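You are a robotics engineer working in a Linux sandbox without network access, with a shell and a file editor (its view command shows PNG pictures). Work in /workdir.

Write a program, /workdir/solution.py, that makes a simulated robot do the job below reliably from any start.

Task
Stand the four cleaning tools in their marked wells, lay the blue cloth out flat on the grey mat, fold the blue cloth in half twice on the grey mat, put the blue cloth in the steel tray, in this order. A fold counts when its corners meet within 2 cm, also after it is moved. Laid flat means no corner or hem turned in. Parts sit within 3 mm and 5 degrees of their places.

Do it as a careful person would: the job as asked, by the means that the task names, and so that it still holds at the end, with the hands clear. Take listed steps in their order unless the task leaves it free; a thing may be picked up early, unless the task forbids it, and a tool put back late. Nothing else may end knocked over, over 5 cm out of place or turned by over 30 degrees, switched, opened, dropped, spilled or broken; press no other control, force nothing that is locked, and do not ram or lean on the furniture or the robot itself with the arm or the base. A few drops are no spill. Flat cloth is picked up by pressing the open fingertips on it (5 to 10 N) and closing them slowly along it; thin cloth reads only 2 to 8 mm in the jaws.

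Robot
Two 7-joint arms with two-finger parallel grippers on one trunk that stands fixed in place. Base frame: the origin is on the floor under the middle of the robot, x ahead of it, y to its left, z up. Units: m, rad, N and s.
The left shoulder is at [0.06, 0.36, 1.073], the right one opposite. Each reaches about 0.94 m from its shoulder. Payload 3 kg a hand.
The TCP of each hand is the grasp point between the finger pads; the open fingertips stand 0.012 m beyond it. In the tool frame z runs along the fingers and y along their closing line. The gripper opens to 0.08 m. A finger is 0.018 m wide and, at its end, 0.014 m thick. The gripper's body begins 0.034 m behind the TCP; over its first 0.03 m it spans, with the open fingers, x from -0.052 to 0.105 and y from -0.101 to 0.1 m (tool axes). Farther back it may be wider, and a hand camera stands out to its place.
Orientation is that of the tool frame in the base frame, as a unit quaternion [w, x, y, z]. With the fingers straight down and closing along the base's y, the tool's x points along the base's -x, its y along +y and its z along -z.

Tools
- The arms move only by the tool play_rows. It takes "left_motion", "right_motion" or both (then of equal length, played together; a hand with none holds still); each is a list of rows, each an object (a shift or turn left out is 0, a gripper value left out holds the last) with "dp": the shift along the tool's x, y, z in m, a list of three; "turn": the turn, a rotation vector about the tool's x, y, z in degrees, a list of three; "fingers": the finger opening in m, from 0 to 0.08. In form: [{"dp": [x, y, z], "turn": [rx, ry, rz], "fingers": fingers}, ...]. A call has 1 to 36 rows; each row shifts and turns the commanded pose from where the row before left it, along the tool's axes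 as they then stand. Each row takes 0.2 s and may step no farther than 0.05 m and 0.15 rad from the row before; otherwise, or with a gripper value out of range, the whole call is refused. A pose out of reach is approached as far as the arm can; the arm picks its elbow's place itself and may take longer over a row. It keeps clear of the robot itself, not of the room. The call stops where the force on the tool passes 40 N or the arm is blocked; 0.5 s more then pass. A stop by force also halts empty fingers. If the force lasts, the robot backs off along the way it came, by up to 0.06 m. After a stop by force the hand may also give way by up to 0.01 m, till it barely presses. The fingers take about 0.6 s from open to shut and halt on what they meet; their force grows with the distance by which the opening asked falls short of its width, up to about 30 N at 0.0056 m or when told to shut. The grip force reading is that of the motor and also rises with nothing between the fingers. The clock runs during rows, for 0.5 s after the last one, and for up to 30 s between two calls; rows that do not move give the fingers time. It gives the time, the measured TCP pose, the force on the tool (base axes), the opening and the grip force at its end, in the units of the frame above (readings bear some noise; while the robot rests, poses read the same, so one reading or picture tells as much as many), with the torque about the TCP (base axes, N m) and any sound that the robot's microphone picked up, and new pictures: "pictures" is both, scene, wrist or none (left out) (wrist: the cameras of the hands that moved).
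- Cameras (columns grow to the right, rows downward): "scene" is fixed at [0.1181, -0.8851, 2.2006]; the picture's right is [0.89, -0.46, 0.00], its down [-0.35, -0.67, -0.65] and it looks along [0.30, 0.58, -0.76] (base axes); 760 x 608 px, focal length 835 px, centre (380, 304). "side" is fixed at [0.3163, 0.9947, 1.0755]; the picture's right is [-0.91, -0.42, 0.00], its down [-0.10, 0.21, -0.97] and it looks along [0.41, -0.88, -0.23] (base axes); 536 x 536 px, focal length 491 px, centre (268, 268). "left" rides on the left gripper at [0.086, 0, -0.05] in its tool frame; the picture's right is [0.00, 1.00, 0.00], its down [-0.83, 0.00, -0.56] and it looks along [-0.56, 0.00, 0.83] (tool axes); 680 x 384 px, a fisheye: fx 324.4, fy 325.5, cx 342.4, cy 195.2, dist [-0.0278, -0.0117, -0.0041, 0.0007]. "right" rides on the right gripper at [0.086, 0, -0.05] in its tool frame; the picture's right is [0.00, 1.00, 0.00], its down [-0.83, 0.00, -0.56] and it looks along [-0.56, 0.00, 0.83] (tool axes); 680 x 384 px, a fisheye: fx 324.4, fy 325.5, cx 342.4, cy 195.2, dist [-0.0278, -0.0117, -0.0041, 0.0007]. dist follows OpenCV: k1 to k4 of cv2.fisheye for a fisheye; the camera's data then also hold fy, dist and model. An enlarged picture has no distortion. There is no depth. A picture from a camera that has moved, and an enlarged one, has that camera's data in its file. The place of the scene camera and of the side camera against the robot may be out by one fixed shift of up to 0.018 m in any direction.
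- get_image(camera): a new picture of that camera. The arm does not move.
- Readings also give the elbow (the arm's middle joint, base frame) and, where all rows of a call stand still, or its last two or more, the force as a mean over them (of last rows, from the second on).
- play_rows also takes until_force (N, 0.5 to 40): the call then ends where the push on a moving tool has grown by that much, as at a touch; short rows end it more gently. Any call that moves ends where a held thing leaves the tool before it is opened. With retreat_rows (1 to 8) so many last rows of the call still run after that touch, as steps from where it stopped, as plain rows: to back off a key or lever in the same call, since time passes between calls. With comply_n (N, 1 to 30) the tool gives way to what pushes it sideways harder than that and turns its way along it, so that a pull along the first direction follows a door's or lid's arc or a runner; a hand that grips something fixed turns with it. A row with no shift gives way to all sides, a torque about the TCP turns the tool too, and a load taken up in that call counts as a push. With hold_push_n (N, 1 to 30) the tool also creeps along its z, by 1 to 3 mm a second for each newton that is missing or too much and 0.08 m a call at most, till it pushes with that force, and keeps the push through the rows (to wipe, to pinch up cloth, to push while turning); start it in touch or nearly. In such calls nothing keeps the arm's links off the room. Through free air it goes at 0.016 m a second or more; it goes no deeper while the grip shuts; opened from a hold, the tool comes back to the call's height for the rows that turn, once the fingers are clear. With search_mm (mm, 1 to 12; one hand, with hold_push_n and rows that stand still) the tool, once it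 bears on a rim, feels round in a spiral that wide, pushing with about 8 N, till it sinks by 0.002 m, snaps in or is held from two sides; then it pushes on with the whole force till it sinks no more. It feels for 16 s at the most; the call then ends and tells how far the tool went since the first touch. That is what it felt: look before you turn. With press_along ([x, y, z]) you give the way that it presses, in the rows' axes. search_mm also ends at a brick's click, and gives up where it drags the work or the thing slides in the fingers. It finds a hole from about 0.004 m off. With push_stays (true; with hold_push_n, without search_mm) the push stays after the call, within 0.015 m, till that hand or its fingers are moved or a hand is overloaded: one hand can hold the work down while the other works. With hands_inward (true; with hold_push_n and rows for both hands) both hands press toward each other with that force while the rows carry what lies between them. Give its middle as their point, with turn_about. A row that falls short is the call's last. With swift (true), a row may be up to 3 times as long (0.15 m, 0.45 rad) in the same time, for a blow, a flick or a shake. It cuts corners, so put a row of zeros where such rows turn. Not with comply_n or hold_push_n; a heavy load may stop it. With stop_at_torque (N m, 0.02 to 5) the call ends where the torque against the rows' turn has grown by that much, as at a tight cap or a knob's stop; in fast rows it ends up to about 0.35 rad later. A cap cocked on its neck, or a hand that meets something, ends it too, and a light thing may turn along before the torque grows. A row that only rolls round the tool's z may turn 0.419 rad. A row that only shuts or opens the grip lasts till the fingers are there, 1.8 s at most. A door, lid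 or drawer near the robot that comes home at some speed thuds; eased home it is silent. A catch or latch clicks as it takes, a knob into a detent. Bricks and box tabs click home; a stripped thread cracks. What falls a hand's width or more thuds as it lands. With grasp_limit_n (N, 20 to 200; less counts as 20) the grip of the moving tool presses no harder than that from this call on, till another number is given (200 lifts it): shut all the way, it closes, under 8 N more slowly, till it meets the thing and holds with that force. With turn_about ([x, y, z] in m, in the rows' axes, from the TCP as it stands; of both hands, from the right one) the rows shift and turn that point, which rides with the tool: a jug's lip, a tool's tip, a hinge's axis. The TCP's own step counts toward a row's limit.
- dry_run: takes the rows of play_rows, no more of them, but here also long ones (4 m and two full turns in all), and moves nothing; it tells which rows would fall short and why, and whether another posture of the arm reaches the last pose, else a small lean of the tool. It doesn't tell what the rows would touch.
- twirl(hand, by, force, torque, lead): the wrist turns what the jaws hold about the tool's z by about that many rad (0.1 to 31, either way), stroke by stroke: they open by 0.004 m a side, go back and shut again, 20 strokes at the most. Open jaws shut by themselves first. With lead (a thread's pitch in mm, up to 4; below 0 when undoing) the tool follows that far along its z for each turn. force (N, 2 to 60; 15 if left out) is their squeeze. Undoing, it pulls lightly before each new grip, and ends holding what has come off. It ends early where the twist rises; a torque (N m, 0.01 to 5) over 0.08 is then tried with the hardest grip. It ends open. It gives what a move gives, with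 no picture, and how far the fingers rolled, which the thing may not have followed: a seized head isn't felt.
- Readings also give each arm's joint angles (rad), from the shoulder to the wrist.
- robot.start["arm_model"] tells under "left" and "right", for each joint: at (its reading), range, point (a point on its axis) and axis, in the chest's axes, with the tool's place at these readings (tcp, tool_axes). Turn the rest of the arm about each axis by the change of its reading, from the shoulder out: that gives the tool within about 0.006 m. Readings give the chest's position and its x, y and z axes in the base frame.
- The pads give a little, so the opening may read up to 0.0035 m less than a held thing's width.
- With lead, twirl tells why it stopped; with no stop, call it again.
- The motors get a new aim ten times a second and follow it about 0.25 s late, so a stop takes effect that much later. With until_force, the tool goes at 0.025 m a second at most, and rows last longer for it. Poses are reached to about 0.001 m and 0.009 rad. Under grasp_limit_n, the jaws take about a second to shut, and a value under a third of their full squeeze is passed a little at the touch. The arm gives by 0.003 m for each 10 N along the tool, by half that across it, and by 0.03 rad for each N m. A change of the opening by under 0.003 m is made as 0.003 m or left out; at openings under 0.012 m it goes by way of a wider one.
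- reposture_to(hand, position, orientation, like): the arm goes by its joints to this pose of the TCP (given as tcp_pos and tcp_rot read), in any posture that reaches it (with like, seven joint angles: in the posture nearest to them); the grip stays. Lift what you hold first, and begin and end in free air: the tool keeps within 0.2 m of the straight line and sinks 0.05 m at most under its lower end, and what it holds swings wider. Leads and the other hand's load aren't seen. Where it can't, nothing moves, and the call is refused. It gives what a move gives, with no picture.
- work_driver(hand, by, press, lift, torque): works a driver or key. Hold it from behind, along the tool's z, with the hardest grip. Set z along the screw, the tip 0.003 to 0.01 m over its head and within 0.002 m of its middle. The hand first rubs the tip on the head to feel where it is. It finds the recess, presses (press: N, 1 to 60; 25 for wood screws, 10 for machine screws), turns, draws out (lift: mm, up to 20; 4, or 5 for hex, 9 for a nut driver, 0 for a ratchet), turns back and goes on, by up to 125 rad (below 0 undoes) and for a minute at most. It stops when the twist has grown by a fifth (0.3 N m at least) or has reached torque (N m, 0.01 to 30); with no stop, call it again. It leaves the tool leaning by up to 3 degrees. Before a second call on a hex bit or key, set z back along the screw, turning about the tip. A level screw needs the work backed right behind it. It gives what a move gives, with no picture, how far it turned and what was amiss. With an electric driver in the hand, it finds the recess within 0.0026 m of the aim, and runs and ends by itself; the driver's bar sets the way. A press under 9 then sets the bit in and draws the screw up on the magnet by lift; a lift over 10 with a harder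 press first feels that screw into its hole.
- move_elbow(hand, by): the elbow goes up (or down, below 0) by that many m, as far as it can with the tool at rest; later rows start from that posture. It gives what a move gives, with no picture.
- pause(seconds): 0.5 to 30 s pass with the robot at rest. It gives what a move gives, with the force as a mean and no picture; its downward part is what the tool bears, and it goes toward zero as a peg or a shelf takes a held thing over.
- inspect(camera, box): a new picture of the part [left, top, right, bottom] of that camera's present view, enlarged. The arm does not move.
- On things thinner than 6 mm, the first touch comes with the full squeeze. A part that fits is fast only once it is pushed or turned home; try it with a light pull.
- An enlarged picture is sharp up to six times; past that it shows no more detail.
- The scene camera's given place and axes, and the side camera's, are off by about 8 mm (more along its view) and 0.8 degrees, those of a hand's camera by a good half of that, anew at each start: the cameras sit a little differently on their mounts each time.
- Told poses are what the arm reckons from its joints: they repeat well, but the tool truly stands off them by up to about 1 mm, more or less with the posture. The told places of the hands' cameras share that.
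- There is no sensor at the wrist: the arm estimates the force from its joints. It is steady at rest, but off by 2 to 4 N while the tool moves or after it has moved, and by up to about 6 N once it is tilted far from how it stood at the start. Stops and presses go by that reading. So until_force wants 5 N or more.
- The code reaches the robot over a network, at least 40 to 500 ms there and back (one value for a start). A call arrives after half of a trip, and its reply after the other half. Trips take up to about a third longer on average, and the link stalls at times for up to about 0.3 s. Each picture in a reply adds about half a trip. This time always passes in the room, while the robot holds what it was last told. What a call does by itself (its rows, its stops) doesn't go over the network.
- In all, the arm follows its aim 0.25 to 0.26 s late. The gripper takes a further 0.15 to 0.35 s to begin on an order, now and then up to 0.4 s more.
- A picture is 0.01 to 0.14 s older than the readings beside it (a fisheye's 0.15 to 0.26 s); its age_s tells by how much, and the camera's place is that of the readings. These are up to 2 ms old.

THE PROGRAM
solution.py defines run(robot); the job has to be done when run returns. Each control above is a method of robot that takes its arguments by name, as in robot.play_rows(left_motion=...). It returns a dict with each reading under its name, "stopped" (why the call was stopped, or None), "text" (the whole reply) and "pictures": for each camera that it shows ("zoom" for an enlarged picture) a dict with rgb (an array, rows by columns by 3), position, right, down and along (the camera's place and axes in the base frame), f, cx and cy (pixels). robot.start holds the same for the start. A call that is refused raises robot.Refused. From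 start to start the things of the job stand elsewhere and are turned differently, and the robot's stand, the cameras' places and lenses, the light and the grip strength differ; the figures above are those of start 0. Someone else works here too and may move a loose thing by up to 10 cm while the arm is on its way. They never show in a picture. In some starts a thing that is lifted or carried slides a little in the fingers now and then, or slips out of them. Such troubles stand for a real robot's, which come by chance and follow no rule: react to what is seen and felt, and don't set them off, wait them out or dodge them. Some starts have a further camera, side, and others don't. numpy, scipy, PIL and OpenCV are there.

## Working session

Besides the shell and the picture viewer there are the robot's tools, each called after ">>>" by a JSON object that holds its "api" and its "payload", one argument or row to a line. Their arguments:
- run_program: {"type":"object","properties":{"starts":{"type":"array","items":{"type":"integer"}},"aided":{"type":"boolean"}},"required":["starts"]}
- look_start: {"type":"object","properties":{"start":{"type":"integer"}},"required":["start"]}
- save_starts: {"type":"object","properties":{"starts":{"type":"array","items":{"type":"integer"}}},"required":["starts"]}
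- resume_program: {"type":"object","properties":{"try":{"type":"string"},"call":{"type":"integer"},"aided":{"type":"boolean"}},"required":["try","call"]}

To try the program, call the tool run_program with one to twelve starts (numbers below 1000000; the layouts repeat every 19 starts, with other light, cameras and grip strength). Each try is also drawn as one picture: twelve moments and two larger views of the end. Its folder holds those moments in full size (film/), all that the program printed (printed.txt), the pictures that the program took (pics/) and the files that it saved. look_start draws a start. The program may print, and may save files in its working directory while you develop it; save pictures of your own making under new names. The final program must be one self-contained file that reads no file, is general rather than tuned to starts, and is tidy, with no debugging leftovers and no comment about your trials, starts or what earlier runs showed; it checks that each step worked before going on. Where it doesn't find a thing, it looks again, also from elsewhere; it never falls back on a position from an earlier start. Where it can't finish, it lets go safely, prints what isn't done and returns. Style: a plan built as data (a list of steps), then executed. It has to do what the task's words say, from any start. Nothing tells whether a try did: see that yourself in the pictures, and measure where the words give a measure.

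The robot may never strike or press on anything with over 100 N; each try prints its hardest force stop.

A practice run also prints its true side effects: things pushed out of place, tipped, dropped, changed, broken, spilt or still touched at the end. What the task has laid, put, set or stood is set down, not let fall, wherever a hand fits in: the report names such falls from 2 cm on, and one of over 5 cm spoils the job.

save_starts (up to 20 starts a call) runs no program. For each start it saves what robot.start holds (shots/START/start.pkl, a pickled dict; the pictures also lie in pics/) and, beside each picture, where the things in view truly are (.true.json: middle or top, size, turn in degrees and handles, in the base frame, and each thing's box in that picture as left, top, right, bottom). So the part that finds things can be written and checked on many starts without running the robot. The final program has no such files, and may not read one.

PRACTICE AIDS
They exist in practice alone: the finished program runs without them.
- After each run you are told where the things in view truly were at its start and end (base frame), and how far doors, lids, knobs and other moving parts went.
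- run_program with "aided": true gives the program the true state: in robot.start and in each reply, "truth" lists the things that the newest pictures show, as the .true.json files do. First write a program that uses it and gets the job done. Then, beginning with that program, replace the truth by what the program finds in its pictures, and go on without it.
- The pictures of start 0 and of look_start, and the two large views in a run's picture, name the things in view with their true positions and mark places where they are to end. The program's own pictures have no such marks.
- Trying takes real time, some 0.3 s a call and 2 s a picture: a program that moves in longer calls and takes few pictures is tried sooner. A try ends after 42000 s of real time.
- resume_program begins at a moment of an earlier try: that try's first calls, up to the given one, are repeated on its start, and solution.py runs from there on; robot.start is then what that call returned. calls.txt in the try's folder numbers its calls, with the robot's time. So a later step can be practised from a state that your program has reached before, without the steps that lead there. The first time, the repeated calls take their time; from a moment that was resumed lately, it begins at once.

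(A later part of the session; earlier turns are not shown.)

>>> {"api": "run_program", "payload": {
  "starts": [1,4,5,6,9,12,15,18],
  "aided": true
}}

```text
start 1: the program ran to its end; ended at 49 s after 23 calls; force stops 0; side effects: none; picture: runs/029_start1/film.png
truly, at the start (base frame, m): dust blower middle [0.792, 0.562, 0.797], turned 124.0 degrees; dropper bottle middle [0.695, 0.59, 0.785], turned -121.0 degrees; swab tube middle [0.73, 0.542, 0.789], turned -91.0 degrees; lens brush middle [0.694, 0.522, 0.791], turned -84.0 degrees; blue cloth middle [0.565, -0.153, 0.746], its own corners [[0.492, -0.26, 0.741], [0.644, -0.306, 0.741], [0.561, -0.072, 0.749], [0.501, 0.004, 0.741]], 51% lying open; grey mat top [0.668, 0.215, 0.742], turned -90.0 degrees; steel tray top [0.813, -0.11, 0.744], turned -90.0 degrees; steel tray middle [0.813, -0.11, 0.752], turned -90.0 degrees
truly, at the end (base frame, m): dust blower middle [0.792, 0.562, 0.797], turned 124.0 degrees; dropper bottle middle [0.695, 0.59, 0.785], turned -121.0 degrees; swab tube middle [0.73, 0.542, 0.789], turned -91.0 degrees; lens brush middle [0.694, 0.522, 0.791], turned -84.0 degrees; blue cloth middle [0.565, -0.153, 0.746], its own corners [[0.492, -0.26, 0.741], [0.644, -0.306, 0.741], [0.561, -0.072, 0.749], [0.501, 0.004, 0.741]], 51% lying open; grey mat top [0.668, 0.215, 0.742], turned -90.0 degrees; steel tray top [0.813, -0.11, 0.744], turned -90.0 degrees; steel tray middle [0.813, -0.11, 0.752], turned -90.0 degrees; leaflet middle [0.982, 0.278, 0.873], turned -82.0 degrees; thumb nut middle [0.668, 0.748, 0.746], turned 90.0 degrees

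start 4: the program ran to its end; ended at 41 s after 23 calls; force stops 0; side effects: none; picture: runs/029_start4/film.png
truly, at the start (base frame, m): dust blower middle [0.569, 0.405, 0.797], turned 84.0 degrees; dropper bottle middle [0.563, 0.329, 0.785], turned 33.0 degrees; swab tube middle [0.782, 0.365, 0.789], turned -86.0 degrees; lens brush middle [0.655, 0.413, 0.791], turned -71.0 degrees; blue cloth middle [0.621, -0.301, 0.746], its own corners [[0.561, -0.415, 0.741], [0.718, -0.443, 0.741], [0.607, -0.22, 0.749], [0.539, -0.152, 0.741]], 51% lying open; grey mat top [0.718, 0.065, 0.742], turned -90.0 degrees; steel tray top [0.863, -0.26, 0.744], turned -90.0 degrees; thumb nut middle [0.718, 0.598, 0.746], turned 90.0 degrees; thumb nut middle [0.788, 0.598, 0.746], turned 90.0 degrees
truly, at the end (base frame, m): dust blower middle [0.569, 0.405, 0.797], turned 84.0 degrees; dropper bottle middle [0.563, 0.329, 0.785], turned 33.0 degrees; swab tube middle [0.782, 0.365, 0.789], turned -86.0 degrees; lens brush middle [0.655, 0.413, 0.791], turned -71.0 degrees; blue cloth middle [0.621, -0.301, 0.746], its own corners [[0.561, -0.415, 0.741], [0.718, -0.443, 0.741], [0.607, -0.22, 0.749], [0.539, -0.152, 0.741]], 51% lying open; grey mat top [0.718, 0.065, 0.742], turned -90.0 degrees; steel tray top [0.863, -0.26, 0.744], turned -90.0 degrees; steel tray middle [0.863, -0.26, 0.752], turned -90.0 degrees; leaflet middle [1.024, 0.209, 0.873], turned -90.0 degrees; thumb nut middle [0.718, 0.598, 0.746], turned 90.0 degrees

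start 5: the program ran to its end; ended at 45 s after 23 calls; force stops 0; side effects: none; picture: runs/029_start5/film.png
truly, at the start (base frame, m): dust blower middle [0.397, 0.436, 0.797], turned -87.0 degrees; dropper bottle middle [0.774, 0.473, 0.785], turned 68.0 degrees; swab tube middle [0.562, 0.49, 0.789], turned -58.0 degrees; lens brush middle [0.464, 0.42, 0.791], turned -97.0 degrees; blue cloth middle [0.434, -0.216, 0.746], its own corners [[0.363, -0.328, 0.741], [0.521, -0.365, 0.741], [0.426, -0.135, 0.749], [0.362, -0.062, 0.741]], 51% lying open; grey mat top [0.568, 0.115, 0.742], turned -90.0 degrees; steel tray top [0.713, -0.21, 0.744], turned -90.0 degrees; steel tray middle [0.713, -0.21, 0.752], turned -90.0 degrees
truly, at the end (base frame, m): dust blower middle [0.397, 0.436, 0.797], turned -87.0 degrees; dropper bottle middle [0.774, 0.473, 0.785], turned 68.0 degrees; swab tube middle [0.562, 0.49, 0.789], turned -58.0 degrees; lens brush middle [0.464, 0.42, 0.791], turned -97.0 degrees; blue cloth middle [0.434, -0.216, 0.746], its own corners [[0.363, -0.328, 0.741], [0.521, -0.365, 0.741], [0.426, -0.135, 0.749], [0.362, -0.062, 0.741]], 51% lying open; grey mat top [0.568, 0.115, 0.742], turned -90.0 degrees; steel tray top [0.713, -0.21, 0.744], turned -90.0 degrees; steel tray middle [0.713, -0.21, 0.752], turned -90.0 degrees; thumb nut middle [0.568, 0.648, 0.746], turned 90.0 degrees

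start 6: the program ran to its end; ended at 54 s after 23 calls; force stops 0; side effects: none; picture: runs/029_start6/film.png
truly, at the start (base frame, m): dust blower middle [0.578, 0.46, 0.797], turned 70.0 degrees; dropper bottle middle [0.649, 0.495, 0.785], turned -121.0 degrees; swab tube middle [0.854, 0.47, 0.789], turned -86.0 degrees; lens brush middle [0.752, 0.453, 0.791], turned -117.0 degrees; blue cloth middle [0.628, -0.226, 0.746], its own corners [[0.56, -0.337, 0.741], [0.715, -0.374, 0.741], [0.619, -0.145, 0.749], [0.555, -0.073, 0.741]], 52% lying open; grey mat top [0.768, 0.115, 0.742], turned -90.0 degrees; steel tray top [0.913, -0.21, 0.744], turned -90.0 degrees; steel tray middle [0.913, -0.21, 0.752], turned -90.0 degrees
truly, at the end (base frame, m): dust blower middle [0.578, 0.46, 0.797], turned 70.0 degrees; dropper bottle middle [0.649, 0.495, 0.785], turned -121.0 degrees; swab tube middle [0.854, 0.47, 0.789], turned -86.0 degrees; lens brush middle [0.752, 0.453, 0.791], turned -117.0 degrees; blue cloth middle [0.628, -0.226, 0.746], its own corners [[0.56, -0.337, 0.741], [0.715, -0.374, 0.741], [0.619, -0.145, 0.749], [0.555, -0.073, 0.741]], 52% lying open; grey mat top [0.768, 0.115, 0.742], turned -90.0 degrees; steel tray top [0.913, -0.21, 0.744], turned -90.0 degrees; steel tray middle [0.913, -0.21, 0.752], turned -90.0 degrees; leaflet middle [1.075, 0.167, 0.873], turned -90.0 degrees; thumb nut middle [0.768, 0.648, 0.746], turned 90.0 degrees

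start 9: the program ran to its end; ended at 49 s after 23 calls; force stops 0; side effects: none; picture: runs/029_start9/film.png
truly, at the start (base frame, m): dust blower middle [0.561, 0.563, 0.797], turned -99.0 degrees; dropper bottle middle [0.784, 0.497, 0.785], turned -113.0 degrees; swab tube middle [0.84, 0.432, 0.789], turned -56.0 degrees; lens brush middle [0.601, 0.491, 0.791], turned -64.0 degrees; blue cloth middle [0.548, -0.184, 0.746], its own corners [[0.459, -0.277, 0.741], [0.601, -0.348, 0.741], [0.558, -0.103, 0.749], [0.511, -0.019, 0.741]], 51% lying open; grey mat top [0.668, 0.165, 0.742], turned -90.0 degrees; steel tray top [0.813, -0.16, 0.744], turned -90.0 degrees; steel tray middle [0.813, -0.16, 0.752], turned -90.0 degrees; thumb nut middle [0.668, 0.698, 0.746], turned 90.0 degrees
truly, at the end (base frame, m): dust blower middle [0.561, 0.563, 0.797], turned -99.0 degrees; dropper bottle middle [0.784, 0.497, 0.785], turned -113.0 degrees; swab tube middle [0.84, 0.432, 0.789], turned -56.0 degrees; lens brush middle [0.601, 0.491, 0.791], turned -64.0 degrees; blue cloth middle [0.548, -0.184, 0.746], its own corners [[0.459, -0.277, 0.741], [0.601, -0.348, 0.741], [0.558, -0.103, 0.749], [0.511, -0.019, 0.741]], 51% lying open; grey mat top [0.668, 0.165, 0.742], turned -90.0 degrees; steel tray top [0.813, -0.16, 0.744], turned -90.0 degrees; steel tray middle [0.813, -0.16, 0.752], turned -90.0 degrees; thumb nut middle [0.668, 0.698, 0.746], turned 90.0 degrees

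start 12: the program ran to its end; ended at 46 s after 23 calls; force stops 0; side effects: none; picture: runs/029_start12/film.png
truly, at the start (base frame, m): dust blower middle [0.453, 0.434, 0.797], turned -16.0 degrees; dropper bottle middle [0.854, 0.445, 0.785], turned -27.0 degrees; swab tube middle [0.583, 0.458, 0.789], turned -114.0 degrees; lens brush middle [0.531, 0.45, 0.791], turned -123.0 degrees; blue cloth middle [0.454, -0.252, 0.746], its own corners [[0.364, -0.344, 0.741], [0.505, -0.417, 0.741], [0.465, -0.172, 0.749], [0.418, -0.086, 0.741]], 51% lying open; grey mat top [0.568, 0.115, 0.742], turned -90.0 degrees; steel tray top [0.713, -0.21, 0.744], turned -90.0 degrees; steel tray middle [0.713, -0.21, 0.752], turned -90.0 degrees; thumb nut middle [0.568, 0.648, 0.746], turned 90.0 degrees; thumb nut middle [0.638, 0.648, 0.746], turned 90.0 degrees
truly, at the end (base frame, m): dust blower middle [0.453, 0.434, 0.797], turned -16.0 degrees; dropper bottle middle [0.854, 0.445, 0.785], turned -27.0 degrees; swab tube middle [0.583, 0.458, 0.789], turned -114.0 degrees; lens brush middle [0.531, 0.45, 0.791], turned -123.0 degrees; blue cloth middle [0.454, -0.252, 0.746], its own corners [[0.364, -0.344, 0.741], [0.505, -0.417, 0.741], [0.465, -0.172, 0.749], [0.418, -0.086, 0.741]], 51% lying open; grey mat top [0.568, 0.115, 0.742], turned -90.0 degrees; steel tray top [0.713, -0.21, 0.744], turned -90.0 degrees; steel tray middle [0.713, -0.21, 0.752], turned -90.0 degrees; leaflet middle [0.906, 0.178, 0.873], turned -85.0 degrees; thumb nut middle [0.568, 0.648, 0.746], turned 90.0 degrees

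start 15: the program ran to its end; ended at 44 s after 23 calls; force stops 0; side effects: none; picture: runs/029_start15/film.png
truly, at the start (base frame, m): dust blower middle [0.574, 0.466, 0.797], turned -129.0 degrees; dropper bottle middle [0.662, 0.485, 0.785], turned -38.0 degrees; swab tube middle [0.71, 0.428, 0.789], turned -74.0 degrees; lens brush middle [0.731, 0.468, 0.791], turned -92.0 degrees; blue cloth middle [0.546, -0.241, 0.746], its own corners [[0.464, -0.341, 0.741], [0.613, -0.4, 0.741], [0.55, -0.159, 0.749], [0.495, -0.079, 0.741]], 51% lying open; grey mat top [0.668, 0.115, 0.742], turned -90.0 degrees; steel tray top [0.813, -0.21, 0.744], turned -90.0 degrees; thumb nut middle [0.668, 0.648, 0.746], turned 90.0 degrees; thumb nut middle [0.738, 0.648, 0.746], turned 90.0 degrees; steel tray middle [0.813, -0.21, 0.752], turned -90.0 degrees
truly, at the end (base frame, m): dust blower middle [0.574, 0.466, 0.797], turned -129.0 degrees; dropper bottle middle [0.662, 0.485, 0.785], turned -38.0 degrees; swab tube middle [0.71, 0.428, 0.789], turned -74.0 degrees; lens brush middle [0.731, 0.468, 0.791], turned -92.0 degrees; blue cloth middle [0.546, -0.241, 0.746], its own corners [[0.464, -0.341, 0.741], [0.613, -0.4, 0.741], [0.55, -0.159, 0.749], [0.495, -0.079, 0.741]], 51% lying open; grey mat top [0.668, 0.115, 0.742], turned -90.0 degrees; steel tray top [0.813, -0.21, 0.744], turned -90.0 degrees; steel tray middle [0.813, -0.21, 0.752], turned -90.0 degrees; leaflet middle [0.987, 0.228, 0.873], turned -84.0 degrees; thumb nut middle [0.668, 0.648, 0.746], turned 90.0 degrees

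start 18: the program ran to its end; ended at 46 s after 23 calls; force stops 0; side effects: none; picture: runs/029_start18/film.png
truly, at the start (base frame, m): dust blower middle [0.717, 0.352, 0.797], turned -40.0 degrees; dropper bottle middle [0.74, 0.433, 0.785], turned 156.0 degrees; swab tube middle [0.602, 0.435, 0.789], turned -95.0 degrees; lens brush middle [0.535, 0.392, 0.791], turned -89.0 degrees; blue cloth middle [0.418, -0.266, 0.746], its own corners [[0.351, -0.378, 0.741], [0.507, -0.414, 0.741], [0.409, -0.185, 0.749], [0.344, -0.113, 0.741]], 51% lying open; grey mat top [0.568, 0.065, 0.742], turned -90.0 degrees; steel tray top [0.713, -0.26, 0.744], turned -90.0 degrees; steel tray middle [0.713, -0.26, 0.752], turned -90.0 degrees; thumb nut middle [0.568, 0.598, 0.746], turned 90.0 degrees
truly, at the end (base frame, m): dust blower middle [0.717, 0.352, 0.797], turned -40.0 degrees; dropper bottle middle [0.74, 0.433, 0.785], turned 156.0 degrees; swab tube middle [0.602, 0.435, 0.789], turned -95.0 degrees; lens brush middle [0.535, 0.392, 0.791], turned -89.0 degrees; blue cloth middle [0.418, -0.266, 0.746], its own corners [[0.351, -0.378, 0.741], [0.507, -0.414, 0.741], [0.409, -0.185, 0.749], [0.344, -0.113, 0.741]], 51% lying open; grey mat top [0.568, 0.065, 0.742], turned -90.0 degrees; steel tray top [0.713, -0.26, 0.744], turned -90.0 degrees; steel tray middle [0.713, -0.26, 0.752], turned -90.0 degrees; leaflet middle [0.893, 0.114, 0.873], turned -89.0 degrees; thumb nut middle [0.568, 0.598, 0.746], turned 90.0 degrees
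```

```bash
cd /workdir && ls && ls dev dev/p && cat dev/build.sh && cat dev/p/10_core.py && cat dev/x_collect.py
```

```text
dev
pics
runs
shots
solution.py
start0
dev:
base.py
base2.py
base3.py
base4.py
base5.py
base6.py
base7.py
base8.py
base9.py
build.sh
cam.py
crop.py
dr.py
dr2.py
f2.py
lg.sh
m.py
m0.jpg
m1.jpg
m2.jpg
m3.jpg
mk.sh
mont.py
o.jpg
o2.jpg
p
sumr.py
tr.py
x_collect.py
zm.py

dev/p:
10_core.py
#!/bin/bash
# build.sh [extra dev file]: concatenates dev/p/*.py (and the extra) into solution.py
cd /workdir; python3 - "$@" <<'PY'
import glob,sys,ast
s='\n\n'.join(open(f).read().rstrip('\n')+'\n' for f in sorted(glob.glob('dev/p/*.py'))+sys.argv[1:])
ast.parse(s); open('solution.py','w').write(s); print(s.count('\n'),'lines')
PY
date
"""Stands four cleaning tools in their wells, then lays out, folds and puts away a cloth.

Places are given as (x, y, height): x and y in the robot's base frame, the height above the
bench top. Lengths are in metres and angles in degrees. All is found with the hand cameras.
"""
import itertools
import re
from dataclasses import dataclass, field

import cv2
import numpy as np
from scipy.optimize import least_squares
from scipy.spatial.transform import Rotation

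X, Y, Z = np.eye(3)
HANDS = ("left", "right")
SIDE = {"left": 1, "right": -1}

SHOULDER = {hand: np.array([0.06, 0.36 * SIDE[hand], 1.073]) for hand in HANDS}
WRIST_REACH = 0.708             # farthest distance of the wrist from the shoulder
FINGERTIP = 0.012               # the fingertips stand this far beyond the TCP
USUAL_BENCH_HEIGHT = 0.74       # where the search for the bench top begins
WIDE_OPEN = 0.08


class Trouble(Exception):
    """A step did not work out."""


# ---------------------------------------------------------------------------- geometry

def vec(*values):
    return np.array(values, float)


def unit(v):
    return v / np.linalg.norm(v)


def level(p):
    """The point of the bench top under p."""
    return vec(p[0], p[1], 0)


def apart(p, q):
    """Distance as seen from above."""
    return float(np.hypot(p[0] - q[0], p[1] - q[1]))


def heading(angle):
    return vec(np.cos(np.radians(angle)), np.sin(np.radians(angle)), 0)


def bearing(v):
    return float(np.degrees(np.arctan2(v[1], v[0])))


def wrap(angle, period=360):
    return (angle + period / 2) % period - period / 2


def turned(rotation_vector):
    return Rotation.from_rotvec(rotation_vector, degrees=True).as_matrix()


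@dataclass(frozen=True)
class Pose:
    """A hand's pose. At yaw 0 the fingers close along y and the camera is on the near side;
    the tilt is a level rotation vector that swings the fingers away from straight down."""
    at: np.ndarray
    yaw: float
    tilt: np.ndarray = field(default_factory=lambda: np.zeros(3))

    @property
    def axes(self):
        return turned(self.tilt) @ turned(self.yaw * Z) @ np.diag([-1.0, 1.0, -1.0])

    def to(self, at):
        return Pose(at, self.yaw, self.tilt)

    def moved(self, shift):
        return self.to(self.at + shift)

    def at_height(self, height):
        return self.to(level(self.at) + height * Z)

    def leant(self, angle, toward):
        """The same pose with the fingers swung by an angle toward a bearing."""
        return Pose(self.at, self.yaw, self.tilt + angle * np.cross(heading(toward), Z))

    def blend(self, other, share):
        return Pose(self.at + share * (other.at - self.at),
                    self.yaw + share * (other.yaw - self.yaw),
                    self.tilt + share * (other.tilt - self.tilt))


# ---------------------------------------------------------------------------- cameras

class View:
    """A picture of a hand camera, with the correction of that camera's mount."""

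    def __init__(self, arms, hand, picture):
        self.arms, self.hand, self.picture = arms, hand, picture
        self.tool_axes = arms.pose(hand).axes
        self.rgb = np.asarray(picture["rgb"], np.float32)

    def camera(self):
        """The camera's place, and its axes (right, down, along) as columns."""
        mount, told = self.arms.mount[self.hand], self.picture
        place = told["position"] + self.tool_axes @ mount[:3] - self.arms.bench_height * Z
        axes = np.column_stack([told["right"], told["down"], told["along"]])
        return place, turned(self.tool_axes @ mount[3:]) @ axes

    def _lens(self, angle):
        return angle * np.polyval([*self.picture["dist"][::-1], 1], angle ** 2)

    def pixels(self, points):
        place, axes = self.camera()
        x, y, z = np.moveaxis((points - place) @ axes, -1, 0)
        radius = np.hypot(x, y) + 1e-12
        scale = self._lens(np.minimum(np.arctan2(radius, z), 1.3)) / radius
        told = self.picture
        return np.stack([told["cx"] + told["f"] * x * scale,
                         told["cy"] + told["fy"] * y * scale], -1)

    def rays(self, pixels):
        told = self.picture
        x, y = (pixels[..., 0] - told["cx"]) / told["f"], (pixels[..., 1] - told["cy"]) / told["fy"]
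        radius = np.hypot(x, y) + 1e-12
        table = np.linspace(0, 1.3, 400)
        angle = np.interp(radius, self._lens(table), table)
        scale = np.sin(angle) / radius
        return np.stack([x * scale, y * scale, np.cos(angle)], -1) @ self.camera()[1].T

    def points(self, pixels, height):
        """Where the pixels' rays meet a level plane."""
        place, rays = self.camera()[0], self.rays(pixels)
        return place + rays * ((height - place[2]) / rays[..., 2])[..., None]

    def shows(self, points):
        """Which points lie inside the lens's circle and are not hidden by the hand."""
        u, v = np.moveaxis(self.pixels(points), -1, 0)
        u, rows = u - self.picture["cx"], self.rgb.shape[0]
        return ((np.hypot(u, v - self.picture["cy"]) < 325) & (v > 2)
                & (v < np.where(abs(u) < 70, rows - 12, 268)))

    def colours(self, points):
        """White-balanced colours at a two-dimensional array of points."""
        u, v = np.moveaxis(self.pixels(points).astype(np.float32), -1, 0)
        return cv2.remap(self.rgb, u, v, cv2.INTER_LINEAR) / self.arms.grey[self.hand]


class Grid:
    """A level raster of points round a centre; rows run along x and columns along y."""

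    def __init__(self, centre, reach_x, reach_y, step):
        self.step = step
        self.origin = centre - vec(reach_x, reach_y, 0)
        rows, columns = np.mgrid[:int(2 * reach_x / step) + 1, :int(2 * reach_y / step) + 1]
        self.points = self.place(rows, columns)

    def place(self, row, column):
        return self.origin + self.step * (np.multiply.outer(row, X) + np.multiply.outer(column, Y))

    def best(self, score):
        return self.place(*np.unravel_index(np.argmax(score), score.shape))


# ---------------------------------------------------------------------------- arms

class Arms:
    """Moves both hands and takes their pictures."""

    def __init__(self, robot):
        self.robot, self.reply = robot, robot.start
        self.bench_height = USUAL_BENCH_HEIGHT
        self.mount = {hand: np.zeros(6) for hand in HANDS}
        self.grey = {hand: np.full(3, 140.0, np.float32) for hand in HANDS}
        self.yaw = dict.fromkeys(HANDS, 0.0)

    def pose(self, hand):
        w, x, y, z = self.reply[hand + "_tcp_rot"]
        axes = Rotation.from_quat([x, y, z, w]).as_matrix()
        swing = np.cross(-Z, axes[:, 2]) + 1e-12 * X
        tilt = unit(swing) * np.degrees(np.arctan2(np.linalg.norm(swing), -axes[2, 2]))
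        yaw = self.yaw[hand] + wrap(bearing(turned(-tilt) @ -axes[:, 0]) - self.yaw[hand])
        return Pose(self.reply[hand + "_tcp_pos"] - self.bench_height * Z, yaw, tilt)

    def opening(self, hand):
        return self.reply[hand + "_opening"]

    def push(self, hand):
        return self.reply[hand + "_force"][2]

    def reaches(self, hand, pose, limit=WRIST_REACH):
        fingers = pose.axes[:, 2]
        arm = pose.at + self.bench_height * Z - 0.207 * fingers - SHOULDER[hand]
        along = arm @ fingers
        return np.hypot(along, np.linalg.norm(arm - along * fingers) - 0.088) < limit

    @staticmethod
    def can_roll(hand, pose):
        """Whether the wrist's last joint allows this yaw, with some room to spare."""
        return -185 < SIDE[hand] * (pose.yaw - bearing(pose.at - SHOULDER[hand])) < 100

    def in_reach(self, hand, pose):
        """The pose, leant outward no more than the arm needs."""
        outward = bearing(pose.at - SHOULDER[hand])
        for angle in range(0, 50, 2):
            if self.reaches(hand, pose.leant(angle, outward)):
                break
        return pose.leant(angle, outward)

    def play(self, rows, pictures="none", persist=False, **options):
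        """Plays rows for one hand or both. With persist, a stop skips only its own row."""
        done, total = 0, len(next(iter(rows.values())))
        while done < total:
            part = {hand + "_motion": motion[done:done + 36] for hand, motion in rows.items()}
            last = done + 36 >= total
            self.reply = self.robot.play_rows(**part, pictures=pictures if last else "none", **options)
            for hand in rows:       # the yaw is counted on past half a turn, from the rows' middle
                self.yaw[hand] -= sum(row["turn"][2] for row in part[hand + "_motion"] if "turn" in row) / 2
                self.yaw[hand] = self.pose(hand).yaw
            stop = self.reply["stopped"]
            row = re.search(r"row (\d+)", stop or "")
            if stop and not persist:
                return stop
            done += int(row.group(1)) if row else 36
        return None

    def rows(self, ways, counts, fingers=None):
        """Rows that lead each hand through its poses, with at least so many rows a leg."""
        now = {hand: self.pose(hand) for hand in ways}
        rows = {hand: [] for hand in ways}
        for leg, count in enumerate(counts):
            for hand, way in ways.items():
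                start, goal = now[hand], way[leg]
                angle = np.hypot(goal.yaw - start.yaw, np.linalg.norm(goal.tilt - start.tilt))
                count = max(count, int(np.linalg.norm(goal.at - start.at) / 0.048) + 1, int(angle / 7.5) + 1)
            for hand, way in ways.items():
                poses = [now[hand].blend(way[leg], k / count) for k in range(count + 1)]
                for before, after in zip(poses, poses[1:]):
                    turn = Rotation.from_matrix(before.axes.T @ after.axes).as_rotvec(degrees=True)
                    row = {"dp": (before.axes.T @ (after.at - before.at)).tolist(), "turn": turn.tolist()}
                    rows[hand].append(row if fingers is None else {**row, "fingers": float(fingers)})
                now[hand] = way[leg]
        return rows

    def follow(self, ways, counts, fingers=None, **options):
        """Leads the hands through free air; a stop on the way is trouble."""
        stop = self.play(self.rows(ways, counts, fingers), **options)
        if stop:
            raise Trouble(stop)

    def move(self, goals, step=0.04, fingers=None, **options):
        count = max(np.linalg.norm(goal.at - self.pose(hand).at) for hand, goal in goals.items()) / step
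        self.follow({hand: [goal] for hand, goal in goals.items()}, [int(count) + 1], fingers, **options)

    def rise(self, hands, height, fingers=None):
        low = [hand for hand in hands if self.pose(hand).at[2] < height - 0.005]
        if low:
            self.move({hand: self.in_reach(hand, self.pose(hand).at_height(height)) for hand in low},
                      0.03, fingers)

    def set_fingers(self, hands, opening, **options):
        self.play({hand: [{"fingers": float(opening)}] for hand in hands}, persist=True, **options)

    def press(self, hands, force):
        for _ in range(4):
            self.play({hand: [{}] * 4 for hand in hands}, persist=True, hold_push_n=force)
            if min(self.push(hand) for hand in hands) > 0.75 * force:
                return

    def look(self, hand, pose=None):
        """A picture from where the hand is, or from a pose, with the fingers out of the way."""
        if pose is not None:
            self.move({hand: self.in_reach(hand, pose)}, 0.048, WIDE_OPEN)
        self.play({hand: [{}]}, pictures="wrist")
        return View(self, hand, self.reply["pictures"][hand])
import pickle
def run(robot):
    a=Arms(robot); T={t['name']:t for t in robot.start['truth']}; m=level(T['grey mat'].get('top') or T['grey mat']['centre']); out=[]
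    def look(tag,h,p):
        v=a.look(h,p); out.append((tag,h,{k:(np.asarray(x) if k!='model' else x) for k,x in v.picture.items()},v.tool_axes,a.reply['text'].split('\n')[-2:],a.reply[h+'_joint angles']))
    a.rise(HANDS,0.36)
    a.move({'right':Pose(vec(0.4,-0.36,0.38),0)})
    look('over','left',Pose(vec(0.5,0.18,0.41),0))
    look('cal','left',Pose(m+vec(-0.1,0.1,0.26),0))
    look('cal','left',Pose(m+vec(-0.04,0.16,0.26),80))
    look('cal','left',Pose(m+vec(-0.06,0.2,0.2),-10).leant(20,170))
    look('cal','left',Pose(m+vec(-0.03,0.2,0.26),-90).leant(20,90))
    look('cal','left',Pose(m+vec(-0.0,0.14,0.28),-175).leant(25,0))
    a.move({'left':Pose(m+vec(-0.25,0.33,0.3),-90)})
    look('cal','right',Pose(m+vec(-0.14,-0.14,0.26),0))
    look('cal','right',Pose(m+vec(-0.1,-0.06,0.24),-40))
    look('cal','right',Pose(m+vec(-0.08,-0.16,0.24),90).leant(20,-90))
    look('cal','right',Pose(m+vec(-0.0,-0.1,0.28),190).leant(25,20))
    pickle.dump((out,robot.start['truth']),open('views.pkl','wb'))
```

```bash
cd /workdir && ls runs | tail -20 && ls runs/029_start1 runs/029_start1/* | head -60
```

```text
027_start14
027_start2
027_start3
027_start4
027_start5
027_start6
027_start7
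027_start8
027_start9
028_start0
028_start16
028_start4
029_start1
029_start12
029_start15
029_start18
029_start4
029_start5
029_start6
029_start9
runs/029_start1/calls.txt
runs/029_start1/film.png
runs/029_start1/printed.txt
runs/029_start1/solution.py
runs/029_start1/views.pkl

runs/029_start1:
calls.txt
film
film.png
pics
printed.txt
solution.py
views.pkl

runs/029_start1/film:
00_0s.png
01_7s.png
02_7s.png
03_14s.png
04_19s.png
05_27s.png
06_27s.png
07_34s.png
08_43s.png
09_49s.png
10_49s.png
11_49s.png

runs/029_start1/pics:
000_left.json
000_left.png
000_right.json
000_right.png
000_scene.json
000_scene.png
000_side.json
000_side.png
005_left.json
005_left.png
007_left.json
007_left.png
010_left.json
010_left.png
012_left.json
012_left.png
015_left.json
015_left.png
018_left.json
018_left.png
022_right.json
022_right.png
024_right.json
024_right.png
027_right.json
027_right.png
029_right.json
029_right.png
```

```bash
cd /workdir && cat dev/m.py && python3 dev/m.py dev/o.jpg 3 680 runs/029_start1/pics/0{05,07,10,12,15,18}_left.png runs/029_start1/pics/0{22,24,27,29}_right.png && cat runs/029_start1/calls.txt | cut -c1-150 | head -40; cat runs/029_start*/printed.txt | head
```

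```text
import sys,cv2,numpy as np
# usage: m.py out cols width files...
out,cols,w=sys.argv[1],int(sys.argv[2]),int(sys.argv[3]); ims=[]
for f in sys.argv[4:]:
    im=cv2.imread(f); im=cv2.resize(im,(w,int(im.shape[0]*w/im.shape[1])),interpolation=cv2.INTER_AREA if w<im.shape[1] else cv2.INTER_CUBIC)
    cv2.putText(im,'/'.join(f.split('/')[-3:]).replace('pics/','').replace('.png','').replace('.jpg','').replace('runs/',''),(3,14),0,0.45,(0,255,255),1); ims.append(im)
rows=[]
for k in range(0,len(ims),cols):
    g=ims[k:k+cols]; h=max(i.shape[0] for i in g); r=np.zeros((h,w*cols,3),np.uint8)
    for j,i in enumerate(g): r[:i.shape[0],j*w:(j+1)*w]=i
    rows.append(r)
cv2.imwrite(out,np.vstack(rows))
1 1.4 s play_rows
2 4.1 s play_rows
3 7.4 s play_rows
4 8.3 s play_rows
5 10.2 s play_rows
6 11.1 s play_rows
7 14.1 s play_rows
8 15.0 s play_rows
9 18.4 s play_rows
10 19.2 s play_rows
11 22.4 s play_rows
12 23.3 s play_rows
13 26.7 s play_rows
14 27.6 s play_rows
15 30.8 s play_rows
16 34.2 s play_rows
17 35.8 s play_rows
18 37.9 s play_rows
19 38.8 s play_rows
20 43.2 s play_rows
21 44.1 s play_rows
22 47.8 s play_rows
23 48.8 s play_rows
```

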